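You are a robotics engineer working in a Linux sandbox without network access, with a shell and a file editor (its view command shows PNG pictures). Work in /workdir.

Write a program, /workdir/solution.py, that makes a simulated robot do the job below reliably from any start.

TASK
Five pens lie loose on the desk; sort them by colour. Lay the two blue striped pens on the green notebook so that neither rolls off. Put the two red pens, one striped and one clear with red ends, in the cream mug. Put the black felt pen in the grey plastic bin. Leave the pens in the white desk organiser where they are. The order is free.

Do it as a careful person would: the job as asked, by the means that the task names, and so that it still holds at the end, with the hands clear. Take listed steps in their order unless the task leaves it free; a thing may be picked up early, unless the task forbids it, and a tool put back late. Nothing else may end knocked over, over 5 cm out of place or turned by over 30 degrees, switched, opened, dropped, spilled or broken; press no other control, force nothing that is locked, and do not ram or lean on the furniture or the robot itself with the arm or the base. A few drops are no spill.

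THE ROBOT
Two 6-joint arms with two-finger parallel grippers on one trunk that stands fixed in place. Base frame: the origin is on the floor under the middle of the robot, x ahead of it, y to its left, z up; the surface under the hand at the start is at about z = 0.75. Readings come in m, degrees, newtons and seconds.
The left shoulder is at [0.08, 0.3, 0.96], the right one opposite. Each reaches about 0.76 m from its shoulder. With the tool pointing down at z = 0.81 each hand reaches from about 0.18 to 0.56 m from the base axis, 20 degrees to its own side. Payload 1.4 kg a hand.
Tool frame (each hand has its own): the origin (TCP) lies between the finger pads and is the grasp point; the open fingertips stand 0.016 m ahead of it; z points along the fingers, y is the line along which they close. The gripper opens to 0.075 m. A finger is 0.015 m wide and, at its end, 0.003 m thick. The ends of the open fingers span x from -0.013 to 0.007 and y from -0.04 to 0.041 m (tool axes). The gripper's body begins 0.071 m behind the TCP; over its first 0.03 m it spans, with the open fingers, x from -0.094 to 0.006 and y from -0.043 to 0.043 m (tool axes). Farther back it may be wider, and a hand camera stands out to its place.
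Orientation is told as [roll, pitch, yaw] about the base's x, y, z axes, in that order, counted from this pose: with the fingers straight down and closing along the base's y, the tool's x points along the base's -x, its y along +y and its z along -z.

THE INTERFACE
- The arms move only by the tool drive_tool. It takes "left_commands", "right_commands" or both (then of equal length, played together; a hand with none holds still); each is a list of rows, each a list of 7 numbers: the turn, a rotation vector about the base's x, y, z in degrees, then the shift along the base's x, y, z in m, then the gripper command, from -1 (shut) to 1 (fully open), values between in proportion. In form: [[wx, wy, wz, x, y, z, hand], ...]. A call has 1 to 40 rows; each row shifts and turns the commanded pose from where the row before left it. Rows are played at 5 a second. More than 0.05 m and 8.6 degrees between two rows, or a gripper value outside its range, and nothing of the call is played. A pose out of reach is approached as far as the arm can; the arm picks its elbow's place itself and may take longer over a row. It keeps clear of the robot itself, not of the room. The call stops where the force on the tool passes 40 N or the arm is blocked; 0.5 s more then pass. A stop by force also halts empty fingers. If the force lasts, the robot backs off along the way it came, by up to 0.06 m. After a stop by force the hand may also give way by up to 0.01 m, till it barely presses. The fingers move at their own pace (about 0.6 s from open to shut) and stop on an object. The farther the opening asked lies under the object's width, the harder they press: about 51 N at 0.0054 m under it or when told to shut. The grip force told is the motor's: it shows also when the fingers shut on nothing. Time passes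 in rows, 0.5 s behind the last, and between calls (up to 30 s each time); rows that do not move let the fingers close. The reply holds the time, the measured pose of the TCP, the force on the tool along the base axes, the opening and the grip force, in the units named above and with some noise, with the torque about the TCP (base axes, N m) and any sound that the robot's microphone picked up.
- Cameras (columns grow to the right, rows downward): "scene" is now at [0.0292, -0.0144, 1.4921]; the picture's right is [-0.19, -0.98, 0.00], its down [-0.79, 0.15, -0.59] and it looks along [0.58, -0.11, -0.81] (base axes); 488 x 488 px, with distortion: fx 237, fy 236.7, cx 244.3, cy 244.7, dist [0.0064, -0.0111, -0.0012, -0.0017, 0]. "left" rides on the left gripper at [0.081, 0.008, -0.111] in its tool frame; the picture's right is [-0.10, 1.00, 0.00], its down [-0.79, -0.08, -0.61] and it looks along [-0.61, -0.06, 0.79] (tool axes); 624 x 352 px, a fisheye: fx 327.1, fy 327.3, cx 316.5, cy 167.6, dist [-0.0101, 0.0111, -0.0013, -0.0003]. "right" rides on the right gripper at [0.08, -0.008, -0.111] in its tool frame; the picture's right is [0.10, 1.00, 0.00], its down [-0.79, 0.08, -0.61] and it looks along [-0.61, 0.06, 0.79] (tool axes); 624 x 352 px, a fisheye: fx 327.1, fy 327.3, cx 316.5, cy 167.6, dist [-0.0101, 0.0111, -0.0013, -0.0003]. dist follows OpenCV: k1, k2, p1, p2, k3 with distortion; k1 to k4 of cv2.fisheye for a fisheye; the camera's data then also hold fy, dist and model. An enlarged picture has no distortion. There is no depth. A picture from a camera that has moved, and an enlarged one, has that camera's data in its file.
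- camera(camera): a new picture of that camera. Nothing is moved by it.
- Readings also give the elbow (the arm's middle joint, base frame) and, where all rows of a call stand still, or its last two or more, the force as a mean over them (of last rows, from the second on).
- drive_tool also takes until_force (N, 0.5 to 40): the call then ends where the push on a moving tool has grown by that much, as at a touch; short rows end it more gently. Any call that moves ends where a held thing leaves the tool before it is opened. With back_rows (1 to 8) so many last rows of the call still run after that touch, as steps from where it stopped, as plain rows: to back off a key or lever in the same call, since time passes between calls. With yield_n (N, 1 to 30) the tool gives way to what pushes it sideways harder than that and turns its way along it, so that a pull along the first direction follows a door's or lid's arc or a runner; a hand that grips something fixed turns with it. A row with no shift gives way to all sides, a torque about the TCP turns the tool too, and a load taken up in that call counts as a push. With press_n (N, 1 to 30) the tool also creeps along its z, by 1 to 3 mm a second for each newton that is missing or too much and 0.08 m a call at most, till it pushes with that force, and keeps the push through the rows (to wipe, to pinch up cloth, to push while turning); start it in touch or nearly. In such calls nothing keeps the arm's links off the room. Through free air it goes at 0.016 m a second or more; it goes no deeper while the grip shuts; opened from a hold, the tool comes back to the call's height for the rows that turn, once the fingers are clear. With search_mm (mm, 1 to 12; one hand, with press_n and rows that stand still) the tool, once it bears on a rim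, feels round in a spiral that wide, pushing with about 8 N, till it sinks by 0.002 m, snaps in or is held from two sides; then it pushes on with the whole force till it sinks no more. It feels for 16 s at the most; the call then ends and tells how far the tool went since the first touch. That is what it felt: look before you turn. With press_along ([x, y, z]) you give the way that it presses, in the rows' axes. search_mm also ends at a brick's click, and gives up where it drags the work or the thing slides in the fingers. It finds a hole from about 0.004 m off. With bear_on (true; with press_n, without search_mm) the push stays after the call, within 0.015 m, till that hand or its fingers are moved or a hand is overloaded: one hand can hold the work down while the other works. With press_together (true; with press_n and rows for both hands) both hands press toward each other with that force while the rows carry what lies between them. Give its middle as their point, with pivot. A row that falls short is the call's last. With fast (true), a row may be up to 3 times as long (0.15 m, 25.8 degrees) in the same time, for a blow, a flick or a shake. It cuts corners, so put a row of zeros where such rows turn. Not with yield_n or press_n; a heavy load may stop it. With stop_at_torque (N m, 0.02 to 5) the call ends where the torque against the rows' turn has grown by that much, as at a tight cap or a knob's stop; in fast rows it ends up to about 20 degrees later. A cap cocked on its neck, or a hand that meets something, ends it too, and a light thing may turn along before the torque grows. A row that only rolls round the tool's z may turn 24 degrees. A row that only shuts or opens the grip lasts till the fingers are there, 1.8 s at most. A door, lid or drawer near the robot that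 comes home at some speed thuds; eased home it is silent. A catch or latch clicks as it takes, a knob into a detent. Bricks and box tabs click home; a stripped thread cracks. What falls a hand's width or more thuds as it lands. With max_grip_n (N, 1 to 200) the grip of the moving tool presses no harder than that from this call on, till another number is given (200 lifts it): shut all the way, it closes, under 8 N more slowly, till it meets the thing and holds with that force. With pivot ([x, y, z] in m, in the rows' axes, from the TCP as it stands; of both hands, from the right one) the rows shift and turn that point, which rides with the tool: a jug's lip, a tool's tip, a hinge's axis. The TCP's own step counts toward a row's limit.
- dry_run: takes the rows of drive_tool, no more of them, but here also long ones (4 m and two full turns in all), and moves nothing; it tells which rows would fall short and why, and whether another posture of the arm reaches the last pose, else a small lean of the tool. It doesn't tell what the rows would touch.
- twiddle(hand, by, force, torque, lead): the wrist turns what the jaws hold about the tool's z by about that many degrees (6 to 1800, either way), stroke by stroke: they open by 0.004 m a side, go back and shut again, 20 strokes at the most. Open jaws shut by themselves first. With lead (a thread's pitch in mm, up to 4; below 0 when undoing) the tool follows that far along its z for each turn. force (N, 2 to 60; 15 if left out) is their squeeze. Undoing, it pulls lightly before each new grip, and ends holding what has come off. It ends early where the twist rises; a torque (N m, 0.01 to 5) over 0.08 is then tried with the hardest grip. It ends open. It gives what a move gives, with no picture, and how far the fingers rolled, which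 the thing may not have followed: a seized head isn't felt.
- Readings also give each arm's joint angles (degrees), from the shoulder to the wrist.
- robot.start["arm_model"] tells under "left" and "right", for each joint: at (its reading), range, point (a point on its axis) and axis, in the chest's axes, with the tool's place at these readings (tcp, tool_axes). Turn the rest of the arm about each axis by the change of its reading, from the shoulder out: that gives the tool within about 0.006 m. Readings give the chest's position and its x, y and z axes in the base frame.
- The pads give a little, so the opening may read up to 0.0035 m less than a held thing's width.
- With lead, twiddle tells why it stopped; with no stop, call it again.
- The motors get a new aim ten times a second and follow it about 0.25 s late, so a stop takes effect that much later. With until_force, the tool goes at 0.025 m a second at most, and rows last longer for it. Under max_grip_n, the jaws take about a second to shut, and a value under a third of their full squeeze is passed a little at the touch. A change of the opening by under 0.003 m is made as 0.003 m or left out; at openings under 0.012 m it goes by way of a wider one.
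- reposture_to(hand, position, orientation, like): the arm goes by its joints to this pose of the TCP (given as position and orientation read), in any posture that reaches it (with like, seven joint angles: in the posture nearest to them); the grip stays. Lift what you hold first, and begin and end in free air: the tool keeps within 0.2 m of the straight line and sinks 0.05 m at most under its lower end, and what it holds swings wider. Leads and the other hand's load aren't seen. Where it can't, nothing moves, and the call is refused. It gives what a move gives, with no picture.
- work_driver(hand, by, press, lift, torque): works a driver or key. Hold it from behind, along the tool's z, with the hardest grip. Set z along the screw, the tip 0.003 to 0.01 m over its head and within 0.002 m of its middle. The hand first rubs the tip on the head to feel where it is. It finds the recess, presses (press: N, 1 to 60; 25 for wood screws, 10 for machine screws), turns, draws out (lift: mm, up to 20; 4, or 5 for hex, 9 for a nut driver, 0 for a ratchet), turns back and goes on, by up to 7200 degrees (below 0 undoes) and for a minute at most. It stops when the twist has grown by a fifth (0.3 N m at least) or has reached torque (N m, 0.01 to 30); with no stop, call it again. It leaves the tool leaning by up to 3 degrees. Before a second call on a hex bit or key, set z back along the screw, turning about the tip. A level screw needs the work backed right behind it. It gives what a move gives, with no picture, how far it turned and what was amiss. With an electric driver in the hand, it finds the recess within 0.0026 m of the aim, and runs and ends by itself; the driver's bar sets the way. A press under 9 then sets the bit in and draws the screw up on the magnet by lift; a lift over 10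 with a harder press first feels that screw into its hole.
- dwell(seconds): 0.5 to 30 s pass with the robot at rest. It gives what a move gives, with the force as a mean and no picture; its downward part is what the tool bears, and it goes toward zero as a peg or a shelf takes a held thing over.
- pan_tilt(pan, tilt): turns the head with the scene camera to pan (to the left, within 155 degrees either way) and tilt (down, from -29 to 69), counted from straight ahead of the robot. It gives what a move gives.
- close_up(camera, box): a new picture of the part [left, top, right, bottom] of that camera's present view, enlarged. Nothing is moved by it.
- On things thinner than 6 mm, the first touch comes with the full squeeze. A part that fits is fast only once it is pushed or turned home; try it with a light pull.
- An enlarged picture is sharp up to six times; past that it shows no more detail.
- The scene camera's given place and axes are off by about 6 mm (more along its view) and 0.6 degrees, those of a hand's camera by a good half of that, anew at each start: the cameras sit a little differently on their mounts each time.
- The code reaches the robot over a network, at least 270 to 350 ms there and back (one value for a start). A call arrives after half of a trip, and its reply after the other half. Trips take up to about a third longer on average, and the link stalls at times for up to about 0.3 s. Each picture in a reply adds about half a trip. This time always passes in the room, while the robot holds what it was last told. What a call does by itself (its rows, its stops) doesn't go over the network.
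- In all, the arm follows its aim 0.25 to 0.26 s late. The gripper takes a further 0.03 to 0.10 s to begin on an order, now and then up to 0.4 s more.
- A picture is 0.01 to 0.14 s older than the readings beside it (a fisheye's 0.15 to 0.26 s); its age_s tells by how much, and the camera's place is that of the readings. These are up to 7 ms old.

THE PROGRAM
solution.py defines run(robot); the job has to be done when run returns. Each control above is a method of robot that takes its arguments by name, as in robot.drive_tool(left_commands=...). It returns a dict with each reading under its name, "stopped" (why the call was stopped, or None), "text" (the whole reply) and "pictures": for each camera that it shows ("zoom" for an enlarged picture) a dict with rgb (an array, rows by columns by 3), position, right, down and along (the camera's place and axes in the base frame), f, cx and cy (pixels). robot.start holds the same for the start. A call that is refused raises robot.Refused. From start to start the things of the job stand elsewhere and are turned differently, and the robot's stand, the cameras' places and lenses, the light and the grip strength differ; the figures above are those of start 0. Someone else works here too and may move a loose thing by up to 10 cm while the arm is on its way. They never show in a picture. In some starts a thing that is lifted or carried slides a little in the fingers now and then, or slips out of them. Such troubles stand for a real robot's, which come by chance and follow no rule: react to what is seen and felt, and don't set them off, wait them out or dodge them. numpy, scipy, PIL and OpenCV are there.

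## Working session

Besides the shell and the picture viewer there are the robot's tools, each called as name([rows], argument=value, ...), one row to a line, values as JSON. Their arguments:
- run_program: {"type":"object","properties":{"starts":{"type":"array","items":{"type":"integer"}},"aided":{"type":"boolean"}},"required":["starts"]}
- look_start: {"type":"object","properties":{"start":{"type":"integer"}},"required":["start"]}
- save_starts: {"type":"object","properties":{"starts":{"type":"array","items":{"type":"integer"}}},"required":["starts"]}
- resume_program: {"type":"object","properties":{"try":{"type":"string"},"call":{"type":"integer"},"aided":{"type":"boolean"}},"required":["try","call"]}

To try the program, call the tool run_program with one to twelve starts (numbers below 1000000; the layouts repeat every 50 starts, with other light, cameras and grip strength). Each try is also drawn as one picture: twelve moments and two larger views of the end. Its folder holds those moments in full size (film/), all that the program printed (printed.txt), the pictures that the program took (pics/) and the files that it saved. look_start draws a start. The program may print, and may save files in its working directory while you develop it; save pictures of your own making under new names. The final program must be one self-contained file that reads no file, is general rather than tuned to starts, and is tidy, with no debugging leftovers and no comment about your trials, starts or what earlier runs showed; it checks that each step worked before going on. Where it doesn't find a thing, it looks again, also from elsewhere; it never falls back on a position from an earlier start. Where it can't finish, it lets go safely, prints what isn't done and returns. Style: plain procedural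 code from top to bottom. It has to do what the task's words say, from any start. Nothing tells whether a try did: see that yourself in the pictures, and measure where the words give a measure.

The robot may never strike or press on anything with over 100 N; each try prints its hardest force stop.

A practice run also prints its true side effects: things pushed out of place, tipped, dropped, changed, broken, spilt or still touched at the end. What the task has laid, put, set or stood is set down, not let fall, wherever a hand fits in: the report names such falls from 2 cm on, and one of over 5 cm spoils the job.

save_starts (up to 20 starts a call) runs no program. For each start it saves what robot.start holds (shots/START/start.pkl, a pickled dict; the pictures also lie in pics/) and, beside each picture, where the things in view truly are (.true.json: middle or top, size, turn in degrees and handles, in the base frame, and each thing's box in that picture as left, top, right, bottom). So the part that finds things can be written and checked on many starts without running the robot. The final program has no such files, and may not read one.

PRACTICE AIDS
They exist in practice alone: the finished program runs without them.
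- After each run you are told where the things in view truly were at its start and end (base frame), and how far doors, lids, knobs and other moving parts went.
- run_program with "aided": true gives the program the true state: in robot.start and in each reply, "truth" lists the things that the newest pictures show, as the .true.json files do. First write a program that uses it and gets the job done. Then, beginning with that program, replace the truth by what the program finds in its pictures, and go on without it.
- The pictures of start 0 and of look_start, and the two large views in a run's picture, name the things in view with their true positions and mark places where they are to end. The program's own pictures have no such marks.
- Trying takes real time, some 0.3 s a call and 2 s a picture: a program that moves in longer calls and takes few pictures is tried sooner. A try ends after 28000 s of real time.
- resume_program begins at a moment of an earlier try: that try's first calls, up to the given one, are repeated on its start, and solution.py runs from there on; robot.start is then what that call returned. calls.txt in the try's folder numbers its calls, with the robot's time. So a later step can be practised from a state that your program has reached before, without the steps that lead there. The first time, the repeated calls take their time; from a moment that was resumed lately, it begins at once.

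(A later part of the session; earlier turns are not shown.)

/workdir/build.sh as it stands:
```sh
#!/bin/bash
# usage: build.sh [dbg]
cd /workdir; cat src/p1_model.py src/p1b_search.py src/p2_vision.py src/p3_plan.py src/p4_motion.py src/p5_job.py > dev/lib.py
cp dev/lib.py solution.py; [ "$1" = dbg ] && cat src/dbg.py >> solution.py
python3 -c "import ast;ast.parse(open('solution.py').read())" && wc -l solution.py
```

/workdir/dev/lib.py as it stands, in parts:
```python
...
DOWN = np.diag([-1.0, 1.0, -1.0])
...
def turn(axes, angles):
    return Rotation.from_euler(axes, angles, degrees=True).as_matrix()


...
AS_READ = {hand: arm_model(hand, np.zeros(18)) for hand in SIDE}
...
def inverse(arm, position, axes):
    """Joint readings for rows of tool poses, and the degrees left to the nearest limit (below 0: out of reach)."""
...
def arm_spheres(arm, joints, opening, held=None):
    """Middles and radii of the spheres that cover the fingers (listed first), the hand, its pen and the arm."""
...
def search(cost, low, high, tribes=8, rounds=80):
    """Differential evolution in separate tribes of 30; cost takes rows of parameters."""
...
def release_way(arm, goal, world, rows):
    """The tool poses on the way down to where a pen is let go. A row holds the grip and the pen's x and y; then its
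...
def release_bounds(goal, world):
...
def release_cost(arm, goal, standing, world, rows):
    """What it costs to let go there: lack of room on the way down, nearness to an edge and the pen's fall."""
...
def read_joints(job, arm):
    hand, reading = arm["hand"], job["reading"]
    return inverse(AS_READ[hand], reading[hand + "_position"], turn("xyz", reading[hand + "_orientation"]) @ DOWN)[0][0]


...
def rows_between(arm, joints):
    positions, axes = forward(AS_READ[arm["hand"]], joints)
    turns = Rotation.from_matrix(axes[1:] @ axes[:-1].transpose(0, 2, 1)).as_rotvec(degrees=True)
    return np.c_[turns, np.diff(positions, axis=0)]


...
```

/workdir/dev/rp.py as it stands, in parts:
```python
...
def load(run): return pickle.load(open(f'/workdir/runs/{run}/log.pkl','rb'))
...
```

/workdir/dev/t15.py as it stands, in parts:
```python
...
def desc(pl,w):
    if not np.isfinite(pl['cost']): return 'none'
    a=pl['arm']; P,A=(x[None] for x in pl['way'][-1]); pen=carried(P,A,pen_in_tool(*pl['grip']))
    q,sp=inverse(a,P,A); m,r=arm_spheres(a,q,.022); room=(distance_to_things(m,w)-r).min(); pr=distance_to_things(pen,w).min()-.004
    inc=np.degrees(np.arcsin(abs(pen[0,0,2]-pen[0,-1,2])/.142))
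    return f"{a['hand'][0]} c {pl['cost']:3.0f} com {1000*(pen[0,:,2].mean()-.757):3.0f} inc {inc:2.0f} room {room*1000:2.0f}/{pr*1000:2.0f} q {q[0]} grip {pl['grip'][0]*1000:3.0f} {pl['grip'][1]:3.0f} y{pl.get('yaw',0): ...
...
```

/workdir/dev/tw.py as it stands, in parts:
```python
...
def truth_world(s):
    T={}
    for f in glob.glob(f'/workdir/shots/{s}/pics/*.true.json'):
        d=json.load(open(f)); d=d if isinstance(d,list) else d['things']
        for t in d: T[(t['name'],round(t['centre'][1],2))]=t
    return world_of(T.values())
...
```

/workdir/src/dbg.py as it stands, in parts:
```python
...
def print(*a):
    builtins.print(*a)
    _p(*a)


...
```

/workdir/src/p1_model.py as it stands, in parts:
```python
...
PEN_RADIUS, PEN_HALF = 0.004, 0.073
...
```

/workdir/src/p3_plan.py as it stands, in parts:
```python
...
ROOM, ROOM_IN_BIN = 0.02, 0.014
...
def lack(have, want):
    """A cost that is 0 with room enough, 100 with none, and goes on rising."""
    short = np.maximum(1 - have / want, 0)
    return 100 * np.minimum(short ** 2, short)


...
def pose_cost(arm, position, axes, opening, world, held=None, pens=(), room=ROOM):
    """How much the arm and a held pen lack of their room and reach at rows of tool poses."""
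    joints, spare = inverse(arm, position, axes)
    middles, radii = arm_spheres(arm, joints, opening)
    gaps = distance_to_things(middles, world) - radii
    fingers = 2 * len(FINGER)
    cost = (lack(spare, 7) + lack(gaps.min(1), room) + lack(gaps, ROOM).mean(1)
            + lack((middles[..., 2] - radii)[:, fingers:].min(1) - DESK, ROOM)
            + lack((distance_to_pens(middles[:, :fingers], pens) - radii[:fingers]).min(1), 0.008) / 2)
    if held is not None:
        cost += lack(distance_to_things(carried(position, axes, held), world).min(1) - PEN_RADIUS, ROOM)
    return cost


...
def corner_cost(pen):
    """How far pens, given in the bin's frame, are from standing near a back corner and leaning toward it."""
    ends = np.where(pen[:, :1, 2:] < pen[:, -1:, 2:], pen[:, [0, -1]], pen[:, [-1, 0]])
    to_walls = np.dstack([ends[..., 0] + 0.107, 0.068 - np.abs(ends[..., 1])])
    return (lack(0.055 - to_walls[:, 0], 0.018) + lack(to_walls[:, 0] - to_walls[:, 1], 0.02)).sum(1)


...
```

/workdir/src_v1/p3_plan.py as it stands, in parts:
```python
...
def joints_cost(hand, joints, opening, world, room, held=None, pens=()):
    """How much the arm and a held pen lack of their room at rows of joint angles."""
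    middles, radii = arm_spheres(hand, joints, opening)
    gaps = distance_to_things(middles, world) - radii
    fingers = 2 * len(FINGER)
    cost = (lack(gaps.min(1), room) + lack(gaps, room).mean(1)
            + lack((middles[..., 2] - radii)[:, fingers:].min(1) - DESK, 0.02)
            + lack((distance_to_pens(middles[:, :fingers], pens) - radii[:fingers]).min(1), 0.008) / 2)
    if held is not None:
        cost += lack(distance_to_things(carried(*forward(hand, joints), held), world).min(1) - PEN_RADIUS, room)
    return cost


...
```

```bash
cd /workdir && for s in 12 3 7; do echo "== $s"; cut -c1-260 runs/009_start$s/dbg.txt; done
```

```text
== 12
[23] survey t=9  not [ 1. -7.] y-0 0.97 mug [-1. -4.] y0 0.86 bin [ 0. -7.] y-1 0.74 blu/d(416,-98,-0,0.6) blu/d(415,-37,-0,0.5) bla/d(416,23,-0,1.0) red/d(416,84,-0,0.8) red/d(415,144,-0,0.6)
[58] cal ([0.0, 0.2, 0.8, -0.2, -0.2, 0.5], [4.0, -1.0, 1.0]) ([0.0, -0.8, 0.8, 0.4, 0.2, -0.3], [4.0, -1.0, -4.0])
[69] survey t=104  not [1. 1.] y-1 0.95 mug [-1.  3.] y0 0.85 bin [-1. -0.] y-0 0.77 blu/d(415,-90,-0,0.6) blu/d(415,-30,-0,0.5) bla/d(415,30,-0,1.0) red/d(415,90,-0,0.8) red/d(415,151,-0,0.6)
[69] plan blue notebook right 0 [-0.  0.] cost 6 com [ 0.479 -0.292  0.767] [ -5.  45.  90.  45.  -0. -84.]
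[85]    picked sees [-1.3  1.5] views 1 touch True 3 err [ 4.  0. -3.] tool [-4.  1.  3.] tilt 88/88 z 0.785 foot 0.778 w 0.0069
[89]    moved? False weight 100/121 ratio 0.87
[100]    release touch True 3 err [-1. -6. -2.] tool [-6. -1.  2.] tilt 89/90 z 0.768 foot 0.763 w 0.0069
[114] survey t=177  not [1. 1.] y-0 0.95 mug [-1.  3.] y0 0.85 bin [-1. -0.] y-0 0.77 blu/d(415,-30,-0,0.5) red/d(415,90,-0,0.8) bla/d(415,30,-0,1.0) red/d(415,151,-0,0.6) blu/n(477,-299,-90,0.6)
[114] plan blue notebook right 0 [-0.     0.151] cost 6 com [ 0.433 -0.293  0.767] [ -6.  36. 106.  38.  -0. -84.]
[130]    picked sees [-0.  1.] views 1 touch True 4 err [ 1. -1. -4.] tool [-1. -1.  4.] tilt 88/88 z 0.784 foot 0.777 w 0.0069
[135]    moved? False weight 90/124 ratio 0.85
[146]    release touch True 3 err [ 1. -3. -1.] tool [-3.  1.  1.] tilt 88/90 z 0.769 foot 0.762 w 0.0069
[165] survey t=252  not [1. 0.] y-0 0.95 mug [-1.  3.] y0 0.86 bin [-1. -0.] y-0 0.77 red/d(415,90,-0,0.8) red/d(415,151,-0,0.6) bla/d(415,30,-0,1.0) blu/n(477,-299,-90,0.5) blu/n(430,-297,-90,0.5)
[165] plan red mug left 0 [-0.038  0.436] cost 5 com [0.595 0.313 0.828] [ 18.  45.  97. -17. -68. -34.]
[182]    picked sees [-0.8 -1.5] views 1 touch True -0 err [ 2.  1. -0.] tool [-2.  1.  0.] tilt 88/89 z 0.79 foot 0.784 w 0.0069
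[186]    moved? False weight 79/84 ratio 1.04
[199]    release touch False -4 err [1. 1. 5.] tool [-5.  1. -1.] tilt 166/13 z 0.829 foot 0.757 w 0.0069
[216] survey t=357  not [1. 0.] y-1 0.95 mug [-1.  3.] y0 0.79 bin [-1. -0.] y-1 0.76 red/d(415,90,-0,0.8) bla/d(415,30,-0,1.0) blu/n(477,-299,-90,0.5) blu/n(430,-297,-90,0.5)
[216] plan red mug left 0 [-0.038  0.558] cost 5 com [0.593 0.323 0.828] [-14.  54.  73.  29.  77.  66.]
[235]    picked sees [-0.3 -1.4] views 1 touch True 0 err [ 1.  1. -0.] tool [-1.  1.  0.] tilt 88/88 z 0.79 foot 0.783 w 0.0069
[240]    moved? False weight 73/82 ratio 1.03
[254]    release touch True -2 err [-1.  0.  3.] tool [-3.  1. -1.] tilt 166/13 z 0.829 foot 0.757 w 0.0069
[271] survey t=464  not [1. 1.] y-1 0.95 mug [-3.  2.] y0 0.61 bin [-1. -0.] y-0 0.76 bla/d(415,30,-0,1.0) blu/n(477,-299,-90,0.5) blu/n(430,-297,-90,0.5)
[271] plan black bin right 0 [-0.04  14.473] cost 49 com [0.66  0.012 0.829] [19. 75. 35. 10. 49. 24.]
[290]    picked sees [0.2 1.2] views 1 touch True 7 err [-1. -2. -6.] tool [ 2. -2.  6.] tilt 88/89 z 0.781 foot 0.774 w 0.0069
[291] !! in hand [ 2. -2.  6. -1.] -> err [-0. -0. -6.] tool [6. 1. 1.] tilt 148/31 z 0.954 foot 0.889 w 0.0069
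[293]    moved? False weight 128/198 ratio 0.98
[296] !! force 16
[302]    release touch True 1 err [-2. -2. -7.] tool [8. 1. 0.] tilt 144/34 z 0.823 foot 0.762 w 0.0069
[317] survey t=573  not [1. 1.] y-0 0.95 mug [-3.  2.] y0 0.61 bin [-1. -0.] y-0 0.76 blu/n(477,-299,-90,0.5) blu/n(430,-297,-90,0.5)
[317] All five pens are sorted.
== 3
[25] survey t=9  not [11. -1.] y-0 0.95 mug [14. -3.] y-1 0.79 bin [11. -4.] y-1 0.79 blu/d(378,-93,-1,0.7) blu/d(378,-32,-0,0.6) bla/d(379,27,-0,1.0) red/d(379,87,-0,0.8) red/d(379,147,-0,0.6) bla/d(977,451,-157,0.8)
[57] cal ([0.0, -0.3, -0.1, 0.0, 0.5, 0.1], [-1.0, -4.0, -3.0]) ([-0.1, 0.1, 0.8, 4.3, -0.0, 2.1], [21.0, 5.0, -4.0])
[76] survey t=108  not [-1.  0.] y-0 0.94 mug [ 2. -3.] y-1 0.78 bin [ 0. -3.] y-1 0.81 blu/d(367,-92,-1,0.6) blu/d(367,-32,-0,0.6) bla/d(367,28,-0,0.9) red/d(368,88,-0,0.8) red/d(368,148,-0,0.6) bla/d(958,447,-156,0.9) bla/d(860,41,91,0.6)
[76] plan blue notebook right -1 [0.    0.045] cost 6 com [ 0.408 -0.314  0.767] [ -9.  32. 112.  32.   0. -56.]
[93] Setback: the fingers did not close on a pen
[121] survey t=177  not [-0.  0.] y-0 0.94 mug [ 2. -3.] y-1 0.78 bin [-1. -3.] y-1 0.81 blu/d(382,-160,-2,0.7) blu/d(368,-32,-0,0.6) red/d(368,88,-0,0.8) bla/d(368,27,-1,1.0) red/d(368,148,-0,0.6)
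[121] !! not arrived
[121] plan blue notebook right -2 [0.005 5.877] cost 6 com [ 0.369 -0.336  0.767] [-11.  23. 126.  23.  -4. -55.]
[137]    picked sees [-2.3  1.2] views 1 touch True -0 err [ 2. -1. -1.] tool [-2. -1.  1.] tilt 89/89 z 0.793 foot 0.786 w 0.0064
[140]    moved? False weight 94/114 ratio 0.85
[152]    release touch True 1 err [ 2. -1. -1.] tool [-2.  1.  1.] tilt 90/90 z 0.767 foot 0.761 w 0.0064
[180] survey t=264  not [-1.  0.] y-1 0.95 mug [ 2. -3.] y-1 0.78 bin [-0. -4.] y-1 0.81 blu/d(368,-32,-0,0.6) red/d(368,88,-0,0.8) bla/d(368,27,-1,1.0) red/d(368,148,-0,0.6) bla/d(988,363,20,0.6) blu/n(368,-341,-64,0.6)
[180] plan blue notebook right 0 [ 0. -0.] cost 6 com [ 0.405 -0.312  0.767] [ -9.  32. 112.  31.   0. -55.]
[197]    picked sees [-1.8  0.7] views 1 touch True -0 err [ 0.  1. -1.] tool [-0.  1.  1.] tilt 89/89 z 0.79 foot 0.784 w 0.007
[202]    moved? False weight 81/112 ratio 0.85
[214]    release touch True 0 err [ 1. -2. -0.] tool [-3.  0.  0.] tilt 90/90 z 0.767 foot 0.763 w 0.007
[239] survey t=362  not [-1.  0.] y-0 0.94 mug [ 2. -3.] y-1 0.78 bin [-0. -4.] y-1 0.81 red/d(368,88,-0,0.8) red/d(368,148,-0,0.6) bla/d(368,28,-0,1.0) bla/d(961,449,-158,0.8) bla/d(1024,25,-2,0.7) blu/n(368,-342,-64,0.6) blu/n(404,-318,-62,0.5)
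[239] plan red mug left 0 [-0.038  0.453] cost 5 com [0.656 0.187 0.828] [-18.  47. 100. -43.  29.   7.]
[256]    picked sees [-2.   0.5] views 1 touch True 1 err [ 1. -1. -2.] tool [-1. -1.  2.] tilt 89/89 z 0.79 foot 0.784 w 0.007
[261]    moved? False weight 42/82 ratio 1.00
[273]    release touch True -2 err [-2. -3.  2.] tool [-2. -2. -3.] tilt 167/12 z 0.829 foot 0.757 w 0.007
[296] survey t=486  not [-1.  0.] y-0 0.94 mug [ 2. -3.] y-1 0.68 bin [-0. -4.] y-1 0.81 red/d(368,88,-0,0.8) bla/d(368,28,-1,1.0) blu/n(368,-341,-64,0.6) blu/n(404,-318,-62,0.5) bla/d(1024,25,-2,0.7)
[296] plan red mug left 0 [-0.038  0.505] cost 5 com [0.656 0.185 0.828] [-11.  45. 105. -48.  -0.   0.]
[316]    picked sees [-0.5  0.4] views 1 touch True 2 err [-2.  1. -2.] tool [2. 1. 2.] tilt 89/89 z 0.789 foot 0.783 w 0.007
[317] !! in hand [2. 1. 2. 0.] -> err [-3. -4.  1.] tool [-1. -4. -2.] tilt 166/13 z 0.95 foot 0.878 w 0.007
[321]    moved? False weight 67/80 ratio 1.01
[333]    release touch True 0 err [-4. -1.  1.] tool [-0. -2. -3.] tilt 167/12 z 0.829 foot 0.757 w 0.007
[359] survey t=609  not [-1.  0.] y0 0.94 mug [ 2. -3.] y-1 0.52 bin [-0. -4.] y-1 0.81 bla/d(367,28,-1,1.0) bla/d(961,448,-157,0.7) blu/n(368,-342,-64,0.6) blu/n(404,-317,-62,0.5)
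[359] plan black bin right -1 [-0.05  39.076] cost 7 com [ 0.633 -0.061  0.76 ] [ 21.  69.  51.  11.   2. -15.]
[378]    picked sees [-2.   1.5] views 1 touch True 2 err [ 3. -1. -3.] tool [-0. -1.  4.] tilt 89/89 z 0.779 foot 0.773 w 0.0067
[379] !! in hand [-0. -1.  4. -0.] -> err [-5.  1. -3.] tool [ 6.  2. -1.] tilt 95/84 z 0.903 foot 0.891 w 0.0067
[380]    moved? False weight 164/178 ratio 0.95
[389]    release touch True 3 err [-3.  2. -2.] tool [3. 2. 0.] tilt 93/87 z 0.761 foot 0.753 w 0.0067
[411] survey t=735  not [-1.  0.] y-0 0.95 mug [ 2. -3.] y-1 0.53 bin [-1. -3.] y-1 0.81 blu/n(368,-342,-64,0.6) blu/n(404,-317,-62,0.5)
[411] All five pens are sorted.
== 7
[25] survey t=9  not [-6. -6.] y180 0.93 mug [ -5. -13.] y2 0.79 bin [ -7. -10.] y-0 0.84 blu/d(409,-97,-1,0.6) blu/d(410,-37,-1,0.5) bla/d(411,23,-1,0.9) red/d(411,83,-1,0.8) red/d(412,143,-1,0.5) bla/d(945,230,96,0.8)
[60] cal ([0.0, -0.2, 0.7, -3.9, -0.3, 1.4], [-12.0, -1.0, 5.0]) ([0.0, -0.3, 0.9, 2.9, 0.5, -3.1], [15.0, -3.0, -6.0])
[73] survey t=111  not [-1. -2.] y180 0.93 mug [ 1. -7.] y2 0.80 bin [-2. -5.] y-0 0.84 blu/d(415,-93,-1,0.6) blu/d(415,-33,-1,0.5) bla/d(416,27,-1,0.9) red/d(416,87,-0,0.8) red/d(417,147,-1,0.6) bla/d(900,427,-84,0.6)
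[73] plan blue notebook right -1 [0.    1.677] cost 6 com [ 0.383 -0.255  0.767] [  2.  25. 123.  29.  -2. -87.]
[90] Setback: the fingers did not close on a pen
[109] survey t=171  not [-1. -2.] y180 0.93 mug [ 1. -7.] y2 0.80 bin [-2. -5.] y-0 0.84 blu/d(405,-136,-1,0.6) blu/d(415,-33,-1,0.5) red/d(416,87,-0,0.7) bla/d(416,27,-1,0.9) red/d(416,147,-1,0.6)
[109] !! not arrived
[109] plan blue notebook right -1 [0.    0.001] cost 6 com [ 0.427 -0.246  0.767] [ 16.  34. 109.  34.  -0.  89.]
[121] !! notebook moved [0.406, -0.248, 0.756] 7.0 -> [0.406, -0.253, 0.756] 7.0 [[0.2424, 0.5113, 0.9625], [0.4076, -0.1212, 0.7744]]
[121] Setback: the fingers did not close on a pen
[124] !! notebook moved [0.406, -0.253, 0.756] 7.0 -> [0.405, -0.256, 0.756] 8.0 [[0.2425, 0.5114, 0.9625], [0.3973, -0.1278, 0.7968]]
[140] survey t=223  not [-1. -1.] y179 0.93 mug [ 1. -7.] y2 0.80 bin [-2. -5.] y-0 0.84 blu/d(405,-135,0,0.7) blu/d(415,-33,-0,0.5) red/d(416,87,-0,0.7) bla/d(415,27,-1,0.9) red/d(416,147,-1,0.6)
[140] !! not arrived
[140] plan blue notebook right 0 [0.005 6.342] cost 6 com [ 0.382 -0.259  0.767] [ 11.  25. 122.  29.   6.  88.]
[160]    picked sees [0.7 2. ] views 1 touch True 3 err [-1. -1. -3.] tool [ 1. -1.  2.] tilt 88/88 z 0.787 foot 0.78 w 0.0069
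[164]    moved? False weight 93/121 ratio 0.92
[177]    release touch True -0 err [ 2. -2.  0.] tool [ 2. -1. -0.] tilt 90/90 z 0.767 foot 0.763 w 0.0069
[195] survey t=309  not [-1. -1.] y179 0.93 mug [ 1. -7.] y2 0.80 bin [-2. -5.] y-0 0.84 red/d(416,87,-0,0.8) red/d(417,147,-1,0.6) bla/d(416,27,-1,0.9) blu/d(405,-135,0,0.7) blu/n(382,-266,97,0.5)
[195] plan blue notebook right 0 [-0.  0.] cost 6 com [ 0.426 -0.252  0.767] [ 15.  34. 109.  34.  -0.  85.]
[209] Setback: the fingers did not close on a pen
[227] survey t=365  not [-1. -2.] y-1 0.93 mug [ 1. -7.] y2 0.80 bin [-2. -5.] y-0 0.84 red/d(416,87,-0,0.8) red/d(417,147,-1,0.6) bla/d(416,27,-1,0.9) blu/d(405,-135,0,0.7) blu/n(382,-268,97,0.5)
[227] !! not arrived
[227] plan blue notebook right 0 [ 0. -0.] cost 6 com [ 0.426 -0.26   0.767] [ 14.  33. 110.  34.  -0.  86.]
[242] Setback: the fingers did not close on a pen
[261] survey t=418  not [-1. -1.] y180 0.93 mug [ 1. -7.] y2 0.80 bin [-2. -5.] y-0 0.84 red/d(416,87,-0,0.8) red/d(416,147,-0,0.6) bla/d(416,27,-1,0.9) blu/d(405,-135,0,0.6) blu/n(382,-269,97,0.5)
[261] !! not arrived
[261] plan red mug left 0 [-0.038  1.135] cost 5 com [0.691 0.263 0.828] [-14.  60.  75. -23.  50.  12.]
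[278]    picked sees [-2.3 -0.5] views 1 touch True 1 err [ 0.  1. -2.] tool [-0.  1.  2.] tilt 88/88 z 0.789 foot 0.782 w 0.0069
[281]    moved? False weight 33/76 ratio 0.99
[292]    release touch True -1 err [-0.  2.  2.] tool [-2.  1.  0.] tilt 166/13 z 0.829 foot 0.757 w 0.0069
[306] survey t=517  not [-0. -2.] y179 0.93 mug [ 1. -7.] y2 0.72 bin [-2. -5.] y-0 0.84 red/d(416,87,-0,0.8) bla/d(416,27,-1,0.9) blu/d(405,-135,0,0.7) blu/n(382,-269,97,0.5)
[306] plan blue notebook right 0 [ 0.    -0.003] cost 6 com [ 0.426 -0.26   0.767] [ 14.  33. 110.  34.  -0.  86.]
[321] Setback: the fingers did not close on a pen
[338] survey t=569  not [-1. -1.] y179 0.93 mug [ 1. -7.] y2 0.72 bin [-2. -5.] y-0 0.83 red/d(416,87,-0,0.8) bla/d(416,27,-1,0.9) blu/d(405,-135,0,0.7) blu/n(382,-269,97,0.5)
[338] !! not arrived
[338] plan blue notebook right 0 [0.    0.003] cost 6 com [ 0.425 -0.259  0.767] [ -0.  33. 110.  34.  -1. -80.]
[358]    picked sees [-0.5  3.4] views 1 touch True 2 err [ 2.  0. -3.] tool [-3.  0.  3.] tilt 88/88 z 0.792 foot 0.784 w 0.0067
[362]    moved? False weight 103/120 ratio 0.86
[374]    release touch True 0 err [ 1. -4. -0.] tool [-5.  0.  0.] tilt 90/90 z 0.767 foot 0.761 w 0.0067
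[390] survey t=648  not [-1. -1.] y179 0.94 mug [ 1. -7.] y2 0.72 bin [-2. -5.] y-0 0.84 red/d(416,87,-0,0.8) bla/d(416,27,-1,0.9) bla/d(900,426,-82,0.7) blu/n(421,-266,-83,0.6) blu/n(382,-270,97,0.5)
[390] plan red mug left 0 [-0.038  0.601] cost 5 com [0.692 0.26  0.828] [ -8.  53.  90. -37.  17.   3.]
[409]    picked sees [-1.3 -0.6] views 1 touch True 2 err [ 0.  1. -2.] tool [-0.  1.  2.] tilt 88/88 z 0.786 foot 0.779 w 0.007
[414]    moved? False weight 40/74 ratio 1.00
[425]    release touch True -2 err [0. 1. 2.] tool [-2.  1. -0.] tilt 166/13 z 0.829 foot 0.757 w 0.0069
[442] survey t=750  not [-1. -1.] y179 0.94 mug [ 1. -7.] y2 0.57 bin [-2. -5.] y-0 0.83 bla/d(416,27,-1,0.9) blu/n(421,-266,-83,0.6) blu/n(382,-270,97,0.5)
[442] plan black bin right -1 [ 0.05 40.17] cost 14 com [ 0.648 -0.037  0.775] [25. 70. 38. 44. -2. -8.]
[446] !! None ["right hand out of reach, approached as far as the arm can: row 8 (row 8: the arm would meet the robot's body; short by 0.004 m and 2.0 degrees)"] [[0.2429, 0.5139, 0.9548], [0.3203, 0.0437, 0.8004]]
[464]    picked sees [0.2 1.5] views 1 touch True 4 err [-1.  1. -5.] tool [4. 1. 3.] tilt 88/89 z 0.775 foot 0.769 w 0.0067
[467]    moved? False weight 147/213 ratio 0.99
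[481]    release touch True 7 err [-5. -2. -5.] tool [ 7. -1.  2.] tilt 77/76 z 0.777 foot 0.757 w 0.0067
[497] survey t=872  not [-1. -1.] y179 0.93 mug [ 1. -7.] y2 0.56 bin [-2. -5.] y-0 0.84 blu/n(421,-266,-83,0.6) blu/n(382,-270,97,0.5)
[497] All five pens are sorted.
```

```bash
cd /workdir && cat dev/tw.py dev/t15.py dev/show.py; cat > dev/t20.py <<'E'
import sys; sys.path.insert(0,'dev')
import lib, numpy as np
from lib import *
from tw import truth_world
for s in range(20):
    w=truth_world(s); b=w['bin']; m=w['mug']; n=w['notebook']
    print(s,'penx',round(w['pens'][0]['centre'][0],3),'bin',b['centre'][:2].round(3),round(b['yaw']),'d',[round(np.linalg.norm((b['centre']-a['shoulder'])[:2]),3) for a in AS_READ.values()],'mug',m['centre'][:2].round(3),'nb',n['centre'][:2].round(3),round(n['yaw']))
E
python3 dev/t20.py
```

```text
import json,glob,numpy as np
def truth_world(s):
    T={}
    for f in glob.glob(f'/workdir/shots/{s}/pics/*.true.json'):
        d=json.load(open(f)); d=d if isinstance(d,list) else d['things']
        for t in d: T[(t['name'],round(t['centre'][1],2))]=t
    return world_of(T.values())
def world_of(T):
    w={'pens':[],'mug':None,'bin':None,'notebook':None}
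    for t in T:
        c=np.r_[t['centre'][:2],.75]; n=t['name']
        if n=='mug': a=np.radians(t['yaw']); w['mug']={'centre':c-.019*np.array([np.cos(a),np.sin(a),0]),'yaw':t['yaw']}
        if n=='parts bin': w['bin']={'centre':c,'yaw':t['yaw']-90}
        if n=='notebook': w['notebook']={'centre':c,'yaw':t['yaw']+90}
        if n.endswith(' pen'): w['pens'].append({'centre':np.array(t['centre']),'yaw':t['yaw']+90,'name':n,'support':'desk'})
    w['pens'].sort(key=lambda p:-p['centre'][1])
    for p,c in zip(w['pens'],['red','red','black','blue','blue']): p['colour']=c
    return w
import sys,lib,time
from lib import *
from tw import *
np.set_printoptions(suppress=True,precision=0,linewidth=200)
def desc(pl,w):
    if not np.isfinite(pl['cost']): return 'none'
    a=pl['arm']; P,A=(x[None] for x in pl['way'][-1]); pen=carried(P,A,pen_in_tool(*pl['grip']))
    q,sp=inverse(a,P,A); m,r=arm_spheres(a,q,.022); room=(distance_to_things(m,w)-r).min(); pr=distance_to_things(pen,w).min()-.004
    inc=np.degrees(np.arcsin(abs(pen[0,0,2]-pen[0,-1,2])/.142))
    return f"{a['hand'][0]} c {pl['cost']:3.0f} com {1000*(pen[0,:,2].mean()-.757):3.0f} inc {inc:2.0f} room {room*1000:2.0f}/{pr*1000:2.0f} q {q[0]} grip {pl['grip'][0]*1000:3.0f} {pl['grip'][1]:3.0f} y{pl.get('yaw',0):3.0f}"
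if __name__=='__main__':
  for s in map(int,sys.argv[1:]):
    w=truth_world(s); t=time.time(); w['pens']=w['pens'][:3]
    a=""; w['pens']=w['pens'][2:]
    print(f'{s:2d}',a,'|',desc(plan_transfer(AS_READ.values(),w['pens'][0],'bin',w),w),f'{time.time()-t:.0f}s',flush=True)
import sys,pickle,numpy as np,cv2
# show.py run i j k ... -> dev/a.png
log=pickle.load(open(f'runs/{sys.argv[1]}/log.pkl','rb'))
if len(sys.argv)==2:
    print(' '.join(f"{i}:{n[:3]}{kw.get('camera','')[:1]}" for i,(n,kw,r,st) in enumerate(log) if r.get('pictures')))
else:
    ims=[]
    for i in map(int,sys.argv[2:]):
        im=list(log[i][2]['pictures'].values())[0]['rgb'][...,::-1]
        c=np.zeros((488,624 if im.shape[1]>500 else 488,3),np.uint8); c[:im.shape[0],:im.shape[1]]=im
        cv2.putText(c,str(i),(5,20),0,.7,(0,255,255),2); ims.append(c)
    n=3 if len(ims)!=4 else 2
    rows=[np.hstack(ims[i:i+n]) for i in range(0,len(ims),n)]; w=max(r.shape[1] for r in rows)
    cv2.imwrite('dev/a.png',np.vstack([np.pad(r,((0,0),(0,w-r.shape[1]),(0,0))) for r in rows]))
0 penx 0.417 bin [ 0.64  -0.059] -172 d [np.float64(0.682), np.float64(0.628)] mug [0.598 0.129] nb [ 0.458 -0.335] -60
1 penx 0.317 bin [0.54  0.038] 85 d [np.float64(0.547), np.float64(0.587)] mug [0.53  0.274] nb [ 0.331 -0.323] -75
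2 penx 0.317 bin [ 0.531 -0.037] 90 d [np.float64(0.579), np.float64(0.539)] mug [0.568 0.268] nb [ 0.338 -0.355] 178
3 penx 0.367 bin [ 0.611 -0.068] -7 d [np.float64(0.663), np.float64(0.598)] mug [0.648 0.189] nb [ 0.389 -0.326] 127
4 penx 0.317 bin [0.595 0.001] -23 d [np.float64(0.613), np.float64(0.614)] mug [0.536 0.215] nb [ 0.33  -0.209] -6
5 penx 0.367 bin [0.6  0.03] -180 d [np.float64(0.604), np.float64(0.633)] mug [0.54  0.209] nb [ 0.4   -0.232] -21
6 penx 0.367 bin [0.563 0.022] 83 d [np.float64(0.575), np.float64(0.597)] mug [0.526 0.34 ] nb [ 0.38  -0.278] -28
7 penx 0.417 bin [ 0.649 -0.033] 15 d [np.float64(0.677), np.float64(0.647)] mug [0.685 0.266] nb [ 0.406 -0.249] 97
8 penx 0.417 bin [0.609 0.03 ] -103 d [np.float64(0.612), np.float64(0.641)] mug [0.679 0.251] nb [ 0.43  -0.255] -54
9 penx 0.367 bin [ 0.568 -0.046] 80 d [np.float64(0.615), np.float64(0.568)] mug [0.561 0.227] nb [ 0.398 -0.387] 119
10 penx 0.367 bin [ 0.623 -0.086] -210 d [np.float64(0.683), np.float64(0.602)] mug [0.591 0.238] nb [ 0.384 -0.441] 178
11 penx 0.367 bin [ 0.651 -0.02 ] -160 d [np.float64(0.672), np.float64(0.654)] mug [0.575 0.232] nb [ 0.35  -0.366] 90
12 penx 0.417 bin [ 0.722 -0.034] -30 d [np.float64(0.741), np.float64(0.713)] mug [0.593 0.315] nb [ 0.456 -0.295] 105
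13 penx 0.317 bin [ 0.632 -0.04 ] -9 d [np.float64(0.665), np.float64(0.628)] mug [0.498 0.259] nb [ 0.343 -0.401] 18
14 penx 0.417 bin [ 0.62  -0.021] -96 d [np.float64(0.645), np.float64(0.626)] mug [0.584 0.195] nb [ 0.444 -0.307] 26
15 penx 0.367 bin [ 0.594 -0.061] -13 d [np.float64(0.645), np.float64(0.585)] mug [0.652 0.145] nb [ 0.416 -0.296] -77
16 penx 0.417 bin [ 0.654 -0.035] -168 d [np.float64(0.682), np.float64(0.65)] mug [0.604 0.359] nb [ 0.422 -0.27 ] -10
17 penx 0.367 bin [0.571 0.072] -180 d [np.float64(0.56), np.float64(0.632)] mug [0.61  0.318] nb [ 0.385 -0.304] 145
18 penx 0.367 bin [ 0.582 -0.059] -96 d [np.float64(0.634), np.float64(0.575)] mug [0.539 0.205] nb [ 0.42  -0.459] 268
19 penx 0.417 bin [ 0.646 -0.005] -177 d [np.float64(0.661), np.float64(0.656)] mug [0.609 0.201] nb [ 0.438 -0.252] 81
```

```bash
cd /workdir && cat > dev/t21.py <<'E'
import sys; sys.path.insert(0,'dev')
import lib, numpy as np, time
from lib import *
from t15 import desc
room=float(sys.argv[1]); smax=float(sys.argv[2]); tmax=float(sys.argv[3])
lib.ROOM_IN_BIN=room
def best(w):
    out=[]
    for arm in AS_READ.values():
      for lo,hi in ((0,smax),(-smax,0)):
        low,high=release_bounds('bin',w)
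        r,c=search(lambda rows: release_cost(arm,'bin',False,w,rows),[lo,-15,*low],[hi,tmax,*high],4,110)
        way=[(p[0],a[0]) for p,a in release_way(arm,'bin',w,r[None])]
        out.append(dict(arm=arm,grip=r[:2],way=way,cost=c))
    return min(out,key=lambda p:p['cost'])
for yaw in (0,-30,60,90,180):
    for x in (.74,.70,.66):
        w={'mug':None,'notebook':None,'pens':[],'bin':{'centre':np.array([x,-.01,.75]),'yaw':yaw}}
        print(yaw,x,desc(best(w),w),flush=True)
E
export OMP_NUM_THREADS=1; (time python3 dev/t21.py .014 .05 42 > dev/o1.txt) 2>&1 | grep real & python3 dev/t21.py .012 .06 42 > dev/o2.txt; wait; cat dev/o1.txt; echo; cat dev/o2.txt
```

```text
real	1m21.132s
0 0.74 r c 152 com  54 inc 51 room 11/19 q [24. 74. 36.  8. -7. -2.] grip -50  11 y  0
0 0.7 r c  87 com  41 inc 36 room  6/18 q [ 26.  73.  36.  21. -15. -42.] grip -35   7 y  0
0 0.66 r c  49 com  38 inc 33 room 12/19 q [24. 72. 37. 32. 29. 84.] grip -50  -9 y  0
-30 0.74 l c 155 com  54 inc 51 room 11/20 q [-25.  76.  35.   2.  -2.  -3.] grip -50  16 y  0
-30 0.7 r c  81 com  41 inc 36 room  9/19 q [27. 77. 35. 12.  6. 54.] grip -50  -6 y  0
-30 0.66 r c  41 com  36 inc 31 room 12/19 q [29. 72. 37. 26.  8. 60.] grip -50  -7 y  0
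60 0.74 r c 157 com  55 inc 52 room 12/18 q [20. 73. 36. 10. 13.  4.] grip -50   9 y  0
60 0.7 r c 133 com  41 inc 36 room  3/20 q [21. 77. 34. 21. 11. 36.] grip   0   8 y  0
60 0.66 r c  64 com  38 inc 34 room  8/18 q [22. 72. 37. 34. 16. 51.] grip -10  -1 y  0
90 0.74 l c 132 com  47 inc 42 room  7/19 q [-11.  78.  34.   6. -18.  40.] grip -50 -15 y  0
90 0.7 l c  73 com  39 inc 35 room  8/21 q [-14.  76.  35.  15. -12.  46.] grip -50  -9 y  0
90 0.66 l c  38 com  33 inc 29 room 11/20 q [-19.  74.  36.  25.  -8.  56.] grip -50 -14 y  0
180 0.74 r c  30 com  35 inc 31 room 12/18 q [26. 80. 33.  7. -2. 12.] grip -20  28 y  0
180 0.7 r c  11 com  17 inc 15 room 14/20 q [ 27.  79.  34.  19.  -7. -18.] grip   7  33 y  0
180 0.66 r c   0 com  -1 inc  0 room 14/30 q [ 30.  78.  35.  31. -14. -23.] grip  23  39 y  0

0 0.74 r c 145 com  52 inc 49 room 10/18 q [ 25.  75.  36.   6. -17.  -3.] grip -54  16 y  0
0 0.7 r c  80 com  42 inc 37 room  7/18 q [ 26.  72.  38.  20. -14. -41.] grip -35   6 y  0
0 0.66 r c  40 com  36 inc 31 room 11/20 q [25. 72. 37. 32. 29. 85.] grip -60  -8 y  0
-30 0.74 l c 150 com  53 inc 50 room 11/18 q [-26.  76.  35.   1.  -1. -12.] grip -60  17 y  0
-30 0.7 r c  63 com  39 inc 34 room  9/19 q [27. 77. 35. 12.  8. 57.] grip -60  -5 y  0
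-30 0.66 r c  33 com  34 inc 29 room 11/19 q [28. 72. 37. 26. 11. 63.] grip -60  -5 y  0
60 0.74 r c 152 com  54 inc 51 room 11/18 q [19. 74. 36.  8. 19.  7.] grip -54  13 y  0
60 0.7 r c 121 com  47 inc 42 room  7/16 q [19. 73. 36. 18. 28. 10.] grip -44  15 y  0
60 0.66 r c  32 com  30 inc 11 room 10/20 q [24. 73. 36. 34.  2. 44.] grip  57  42 y  0
90 0.74 l c  97 com  44 inc 40 room  8/20 q [-11.  79.  34.   4. -19.  44.] grip -60 -15 y  0
90 0.7 l c  54 com  37 inc 33 room  9/21 q [-13.  76.  35.  14. -14.  49.] grip -60 -12 y  0
90 0.66 l c  30 com  31 inc 27 room 11/23 q [-20.  74.  36.  25.  -2.  60.] grip -60 -11 y  0
180 0.74 l c  33 com  36 inc 31 room 10/19 q [-28.  80.  33.   6.   3. -19.] grip -25  26 y  0
180 0.7 r c  10 com  16 inc 14 room 12/20 q [ 27.  79.  34.  20.  -7. -16.] grip   9  33 y  0
180 0.66 r c   0 com  -1 inc  0 room 13/32 q [ 30.  78.  35.  31. -13. -22.] grip  25  39 y  0
```

```bash
cd /workdir && python3 - <<'E'
import re
p='src/p3_plan.py'; s=open(p).read()
s=s.replace("""    to_walls = np.dstack([ends[..., 0] + 0.107, 0.068 - np.abs(ends[..., 1])])
    return (lack(0.055 - to_walls[:, 0], 0.018) + lack(to_walls[:, 0] - to_walls[:, 1], 0.02)).sum(1)
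""","""    to_walls = np.dstack([ends[..., 0] + 0.107, 0.068 - ends[..., 1] * np.sign(ends[:, :1, 1])])
    return (lack(0.046 - to_walls[:, 0], 0.018) + lack(to_walls[:, 0] - to_walls[:, 1], 0.018)).sum(1)
""")
s=s.replace("world).min(1) - PEN_RADIUS, ROOM)","world).min(1) - PEN_RADIUS, room)")
open(p,'w').write(s)
E
bash build.sh dbg; sed -e "s/'bin',False/'bin',True/" -e 's/for yaw in (0,-30,60,90,180)/for yaw in (0,-30,60,90,135)/' -e 's/(.74,.70,.66)/(.74,.66)/' -e 's/\[lo,-15/[lo,-float(sys.argv[4])/' dev/t21.py > dev/t22.py
export OMP_NUM_THREADS=1; python3 dev/t22.py .014 .05 42 15 > dev/o1.txt & python3 dev/t22.py .014 .062 42 25 > dev/o2.txt; wait; cat dev/o1.txt; echo; cat dev/o2.txt
```

```text
1339 solution.py
0 0.74 r c  46 com  87 inc 80 room 13/13 q [ 14.  49.  97. -51.  31.   3.] grip -50 -15 y  0
0 0.66 r c  46 com  87 inc 80 room 13/13 q [ 17.  38. 120. -63.  28.   3.] grip -50 -15 y  0
-30 0.74 r c  46 com  87 inc 80 room 13/13 q [ 31.  49.  98. -52. -17.  -2.] grip -50 -15 y  0
-30 0.66 l c  47 com  88 inc 80 room 13/13 q [ -5.  56.  89. -55. -70.  -0.] grip -50 -10 y  0
60 0.74 l c  47 com  87 inc 80 room 13/13 q [-44.  72.  49. -23.  58.   8.] grip -50 -15 y  0
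60 0.66 l c  47 com  87 inc 80 room 14/13 q [-50.  58.  77. -34.  64.  10.] grip -50 -15 y  0
90 0.74 r c  47 com  87 inc 80 room 13/13 q [  9.  54.  88. -45.  32.   3.] grip -50 -15 y  0
90 0.66 r c  47 com  88 inc 80 room 13/13 q [  6.  47. 101. -48.  56.  11.] grip -50 -15 y  0
135 0.74 r c  48 com  88 inc 80 room 13/13 q [ 19.  67.  53. -17. -23. -15.] grip -50 -11 y  0
135 0.66 l c  47 com  87 inc 80 room 13/13 q [-27.  84.  32. -28.   6.   3.] grip -50  11 y  0

0 0.74 r c  38 com  74 inc 80 room 13/12 q [ 15.  46.  94. -35.  29.   7.] grip -62 -22 y  0
0 0.66 r c  38 com  74 inc 80 room 13/12 q [ 17.  34. 117. -47.  27.   7.] grip -62 -22 y  0
-30 0.74 r c  38 com  74 inc 80 room 13/13 q [ 31.  46.  94. -37. -16.  -4.] grip -62 -23 y  0
-30 0.66 l c  38 com  74 inc 80 room 13/12 q [-46.  46.  92. -23.  59.  21.] grip -62 -22 y  0
60 0.74 r c  38 com  74 inc 80 room 13/12 q [ 24.  44.  98. -37.  -9.  -2.] grip -62 -24 y  0
60 0.66 l c  38 com  74 inc 80 room 13/13 q [-49.  56.  71.  -9.  62.  25.] grip -62 -23 y  0
90 0.74 r c  38 com  75 inc 80 room 13/13 q [ 12.  50.  90. -39.  21.   2.] grip -62 -19 y  0
90 0.66 l c  40 com  76 inc 80 room 13/12 q [-50.  77.  35.  -4.  66.  12.] grip -62 -16 y  0
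135 0.74 r c  40 com  76 inc 80 room 13/13 q [ 20.  68.  51. -15. -27. -16.] grip -62 -11 y  0
135 0.66 r c  39 com  76 inc 80 room 13/12 q [  3.  67.  55. -12.  65.  14.] grip -62 -17 y  0
```

```bash
cd /workdir && cat > dev/show.py <<'E'
import sys,pickle,numpy as np,cv2
# show.py run i j k ... -> dev/a.png
log=pickle.load(open(f'runs/{sys.argv[1]}/log.pkl','rb'))
if len(sys.argv)==2:
    print(' '.join(f"{i}:{n[:3]}{kw.get('camera','')[:1]}" for i,(n,kw,r,st) in enumerate(log) if r.get('pictures')))
else:
    ims=[]
    for i in map(int,sys.argv[2:]):
        im=cv2.imdecode(list(log[i][2]['pictures'].values())[0]['rgb'],1)[...,::-1]
        c=np.zeros((488 if im.shape[0]>352 else 352,624 if im.shape[1]>500 else 488,3),np.uint8); c[:im.shape[0],:im.shape[1]]=im
        cv2.putText(c,str(i),(5,20),0,.7,(0,255,255),2); ims.append(c)
    h=max(i.shape[0] for i in ims); ims=[np.pad(i,((0,h-i.shape[0]),(0,0),(0,0))) for i in ims]
    n=3 if len(ims)!=4 else 2
    rows=[np.hstack(ims[i:i+n]) for i in range(0,len(ims),n)]; w=max(r.shape[1] for r in rows)
    cv2.imwrite('dev/a.png',np.vstack([np.pad(r,((0,0),(0,w-r.shape[1]),(0,0))) for r in rows]))
E
python3 - <<'E'
import pickle,numpy as np
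for run,a,b in (('009_start3',76,88),('009_start7',73,84)):
    log=pickle.load(open(f'/workdir/runs/{run}/log.pkl','rb'))
    for i in range(a,b):
        n,kw,r,st=log[i]
        pens=[t for t in r.get('truth',[]) if t['name'].endswith(' pen')]
        p=min(pens,key=lambda t:t['centre'][1]) if pens else None
        print(i,n,round(r['clock'],1) if 'clock' in r else None,r.get('right_position'),p and (p['centre'],p['yaw']))
E
```

```text
76 close_up None None ([0.367, -0.09, 0.754], -90.0)
77 drive_tool 138.9 [0.3074, -0.0782, 0.8789] ([0.367, -0.09, 0.754], -90.0)
78 drive_tool 139.9 [0.3074, -0.0784, 0.8785] ([0.367, -0.09, 0.754], -90.0)
79 camera None None ([0.367, -0.09, 0.754], -90.0)
80 drive_tool 142.4 [0.3572, -0.0793, 0.8216] ([0.383, -0.157, 0.754], -91.0)
81 drive_tool 144.5 [0.3612, -0.0764, 0.7913] ([0.383, -0.157, 0.754], -91.0)
82 drive_tool 145.8 [0.3595, -0.0788, 0.786] ([0.383, -0.157, 0.754], -91.0)
83 drive_tool 147.5 [0.3605, -0.0776, 0.7775] ([0.383, -0.157, 0.754], -91.0)
84 drive_tool 149.0 [0.3606, -0.078, 0.7753] ([0.383, -0.157, 0.754], -91.0)
85 drive_tool 150.5 [0.3607, -0.078, 0.7733] ([0.383, -0.157, 0.754], -91.0)
86 drive_tool 152.0 [0.3605, -0.078, 0.7718] ([0.383, -0.157, 0.754], -91.0)
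87 drive_tool 153.5 [0.3608, -0.0779, 0.7699] ([0.383, -0.157, 0.754], -91.0)
73 close_up None None ([0.417, -0.09, 0.754], -90.0)
74 drive_tool 134.8 [0.3591, -0.0863, 0.8731] ([0.417, -0.09, 0.754], -90.0)
75 drive_tool 135.8 [0.3591, -0.0863, 0.8731] ([0.417, -0.09, 0.754], -90.0)
76 camera None None ([0.417, -0.09, 0.754], -90.0)
77 drive_tool 138.2 [0.4101, -0.0835, 0.8178] ([0.409, -0.12, 0.754], -90.0)
78 drive_tool 140.2 [0.4135, -0.0817, 0.7885] ([0.409, -0.12, 0.754], -90.0)
79 drive_tool 141.4 [0.4125, -0.0837, 0.7845] ([0.409, -0.12, 0.754], -90.0)
80 drive_tool 143.1 [0.4135, -0.0834, 0.775] ([0.409, -0.12, 0.754], -90.0)
81 drive_tool 144.5 [0.4141, -0.0831, 0.7727] ([0.409, -0.12, 0.754], -90.0)
82 drive_tool 145.9 [0.4132, -0.0835, 0.771] ([0.409, -0.12, 0.754], -90.0)
83 drive_tool 147.3 [0.414, -0.0835, 0.7686] ([0.409, -0.12, 0.754], -90.0)
```

```bash
cd /workdir && python3 dev/show.py 009_start7 | tr ' ' '\n' | grep cam | tr '\n' ' '; python3 dev/show.py 009_start7 76 112 198 341
```

```text
5:cams 28:caml 31:caml 34:caml 37:caml 40:caml 43:caml 47:camr 50:camr 53:camr 56:camr 59:camr 76:camr 112:camr 143:camr 198:camr 230:camr 264:caml 309:camr 341:camr 393:caml 445:camr 
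```

```bash
cd /workdir && python3 - <<'E'
import pickle,numpy as np
log=pickle.load(open('/workdir/runs/009_start7/log.pkl','rb'))
for i in range(84,96):
    n,kw,r,st=log[i]
    pens=[t for t in r.get('truth',[]) if t['name'].endswith(' pen')]
    p=min(pens,key=lambda t:t['centre'][1]) if pens else None
    print(i,n,r.get('right_position'),r.get('right_grip_width'),p and (p['centre'],p['yaw']))
E
cp dev/lib.py solution.py; cat >> solution.py <<'E'


def run(robot):
    import pickle
    job = {"robot": robot, "reading": robot.start}
    arm = dict(AS_READ["right"])
    q0 = read_joints(job, arm)
    out = []
    rng = np.random.default_rng(1)
    while len(out) < 110:
        axes = turn("ZYX", [rng.uniform(-70, 110), -rng.uniform(-25, 90), rng.uniform(-15, 15)]) @ DOWN
        p = np.array([0.46, rng.uniform(-0.25, 0.2), rng.uniform(0.76, 1.0)])
        ps = p - np.outer(np.arange(31) * 0.01, [1, 0, 0])
        q, spare = inverse(arm, ps, [axes] * len(ps))
        ok = np.nonzero(spare > 1)[0]
        if len(ok) < 10 or np.any(np.diff(ok) > 1):
            continue
        q = q[ok]
        m, r = arm_spheres(arm, q[-1], 0.075)
        if not ((m[0, :, 0] - r < 0.14) & (np.abs(m[0, :, 1]) - r < 0.22)).any():
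            continue
        path = np.vstack([np.linspace(q0, q[0], 9), q[1:]])
        rows = [[*map(float, row), 1.0] for row in rows_between(arm, path)]
        try:
            text = robot.dry_run(right_commands=rows)["text"]
        except robot.Refused as e:
            text = "refused " + str(e)
        out.append((path[1:], text))
    pickle.dump(out, open("probe.pkl", "wb"))
    print(out[0][1][:600])
E
```

```text
84 drive_tool [0.4142, -0.083, 0.7676] 0.0343 ([0.409, -0.12, 0.754], -90.0)
85 drive_tool [0.4142, -0.0832, 0.767] 0.0343 ([0.409, -0.12, 0.754], -90.0)
86 drive_tool [0.4143, -0.0833, 0.7669] 0.0343 ([0.409, -0.12, 0.754], -90.0)
87 drive_tool [0.4143, -0.0834, 0.7667] 0.0343 ([0.409, -0.12, 0.754], -90.0)
88 drive_tool [0.4143, -0.0835, 0.7671] 0.0343 ([0.409, -0.12, 0.754], -90.0)
89 drive_tool [0.4145, -0.0847, 0.7672] 0.0 ([0.409, -0.12, 0.754], -90.0)
90 drive_tool [0.4135, -0.0936, 0.7675] 0.0338 ([0.408, -0.132, 0.754], -89.0)
91 drive_tool [0.4135, -0.0936, 0.7675] 0.0338 ([0.408, -0.132, 0.754], -89.0)
92 drive_tool [0.4135, -0.0936, 0.7675] 0.0338 ([0.408, -0.132, 0.754], -89.0)
93 drive_tool [0.4085, -0.0918, 0.8005] 0.034 ([0.408, -0.132, 0.754], -89.0)
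94 drive_tool [0.2333, -0.538, 0.957] 0.034 ([0.408, -0.132, 0.754], -89.0)
95 drive_tool [0.2334, -0.5379, 0.957] 0.034 ([0.408, -0.132, 0.754], -89.0)
```

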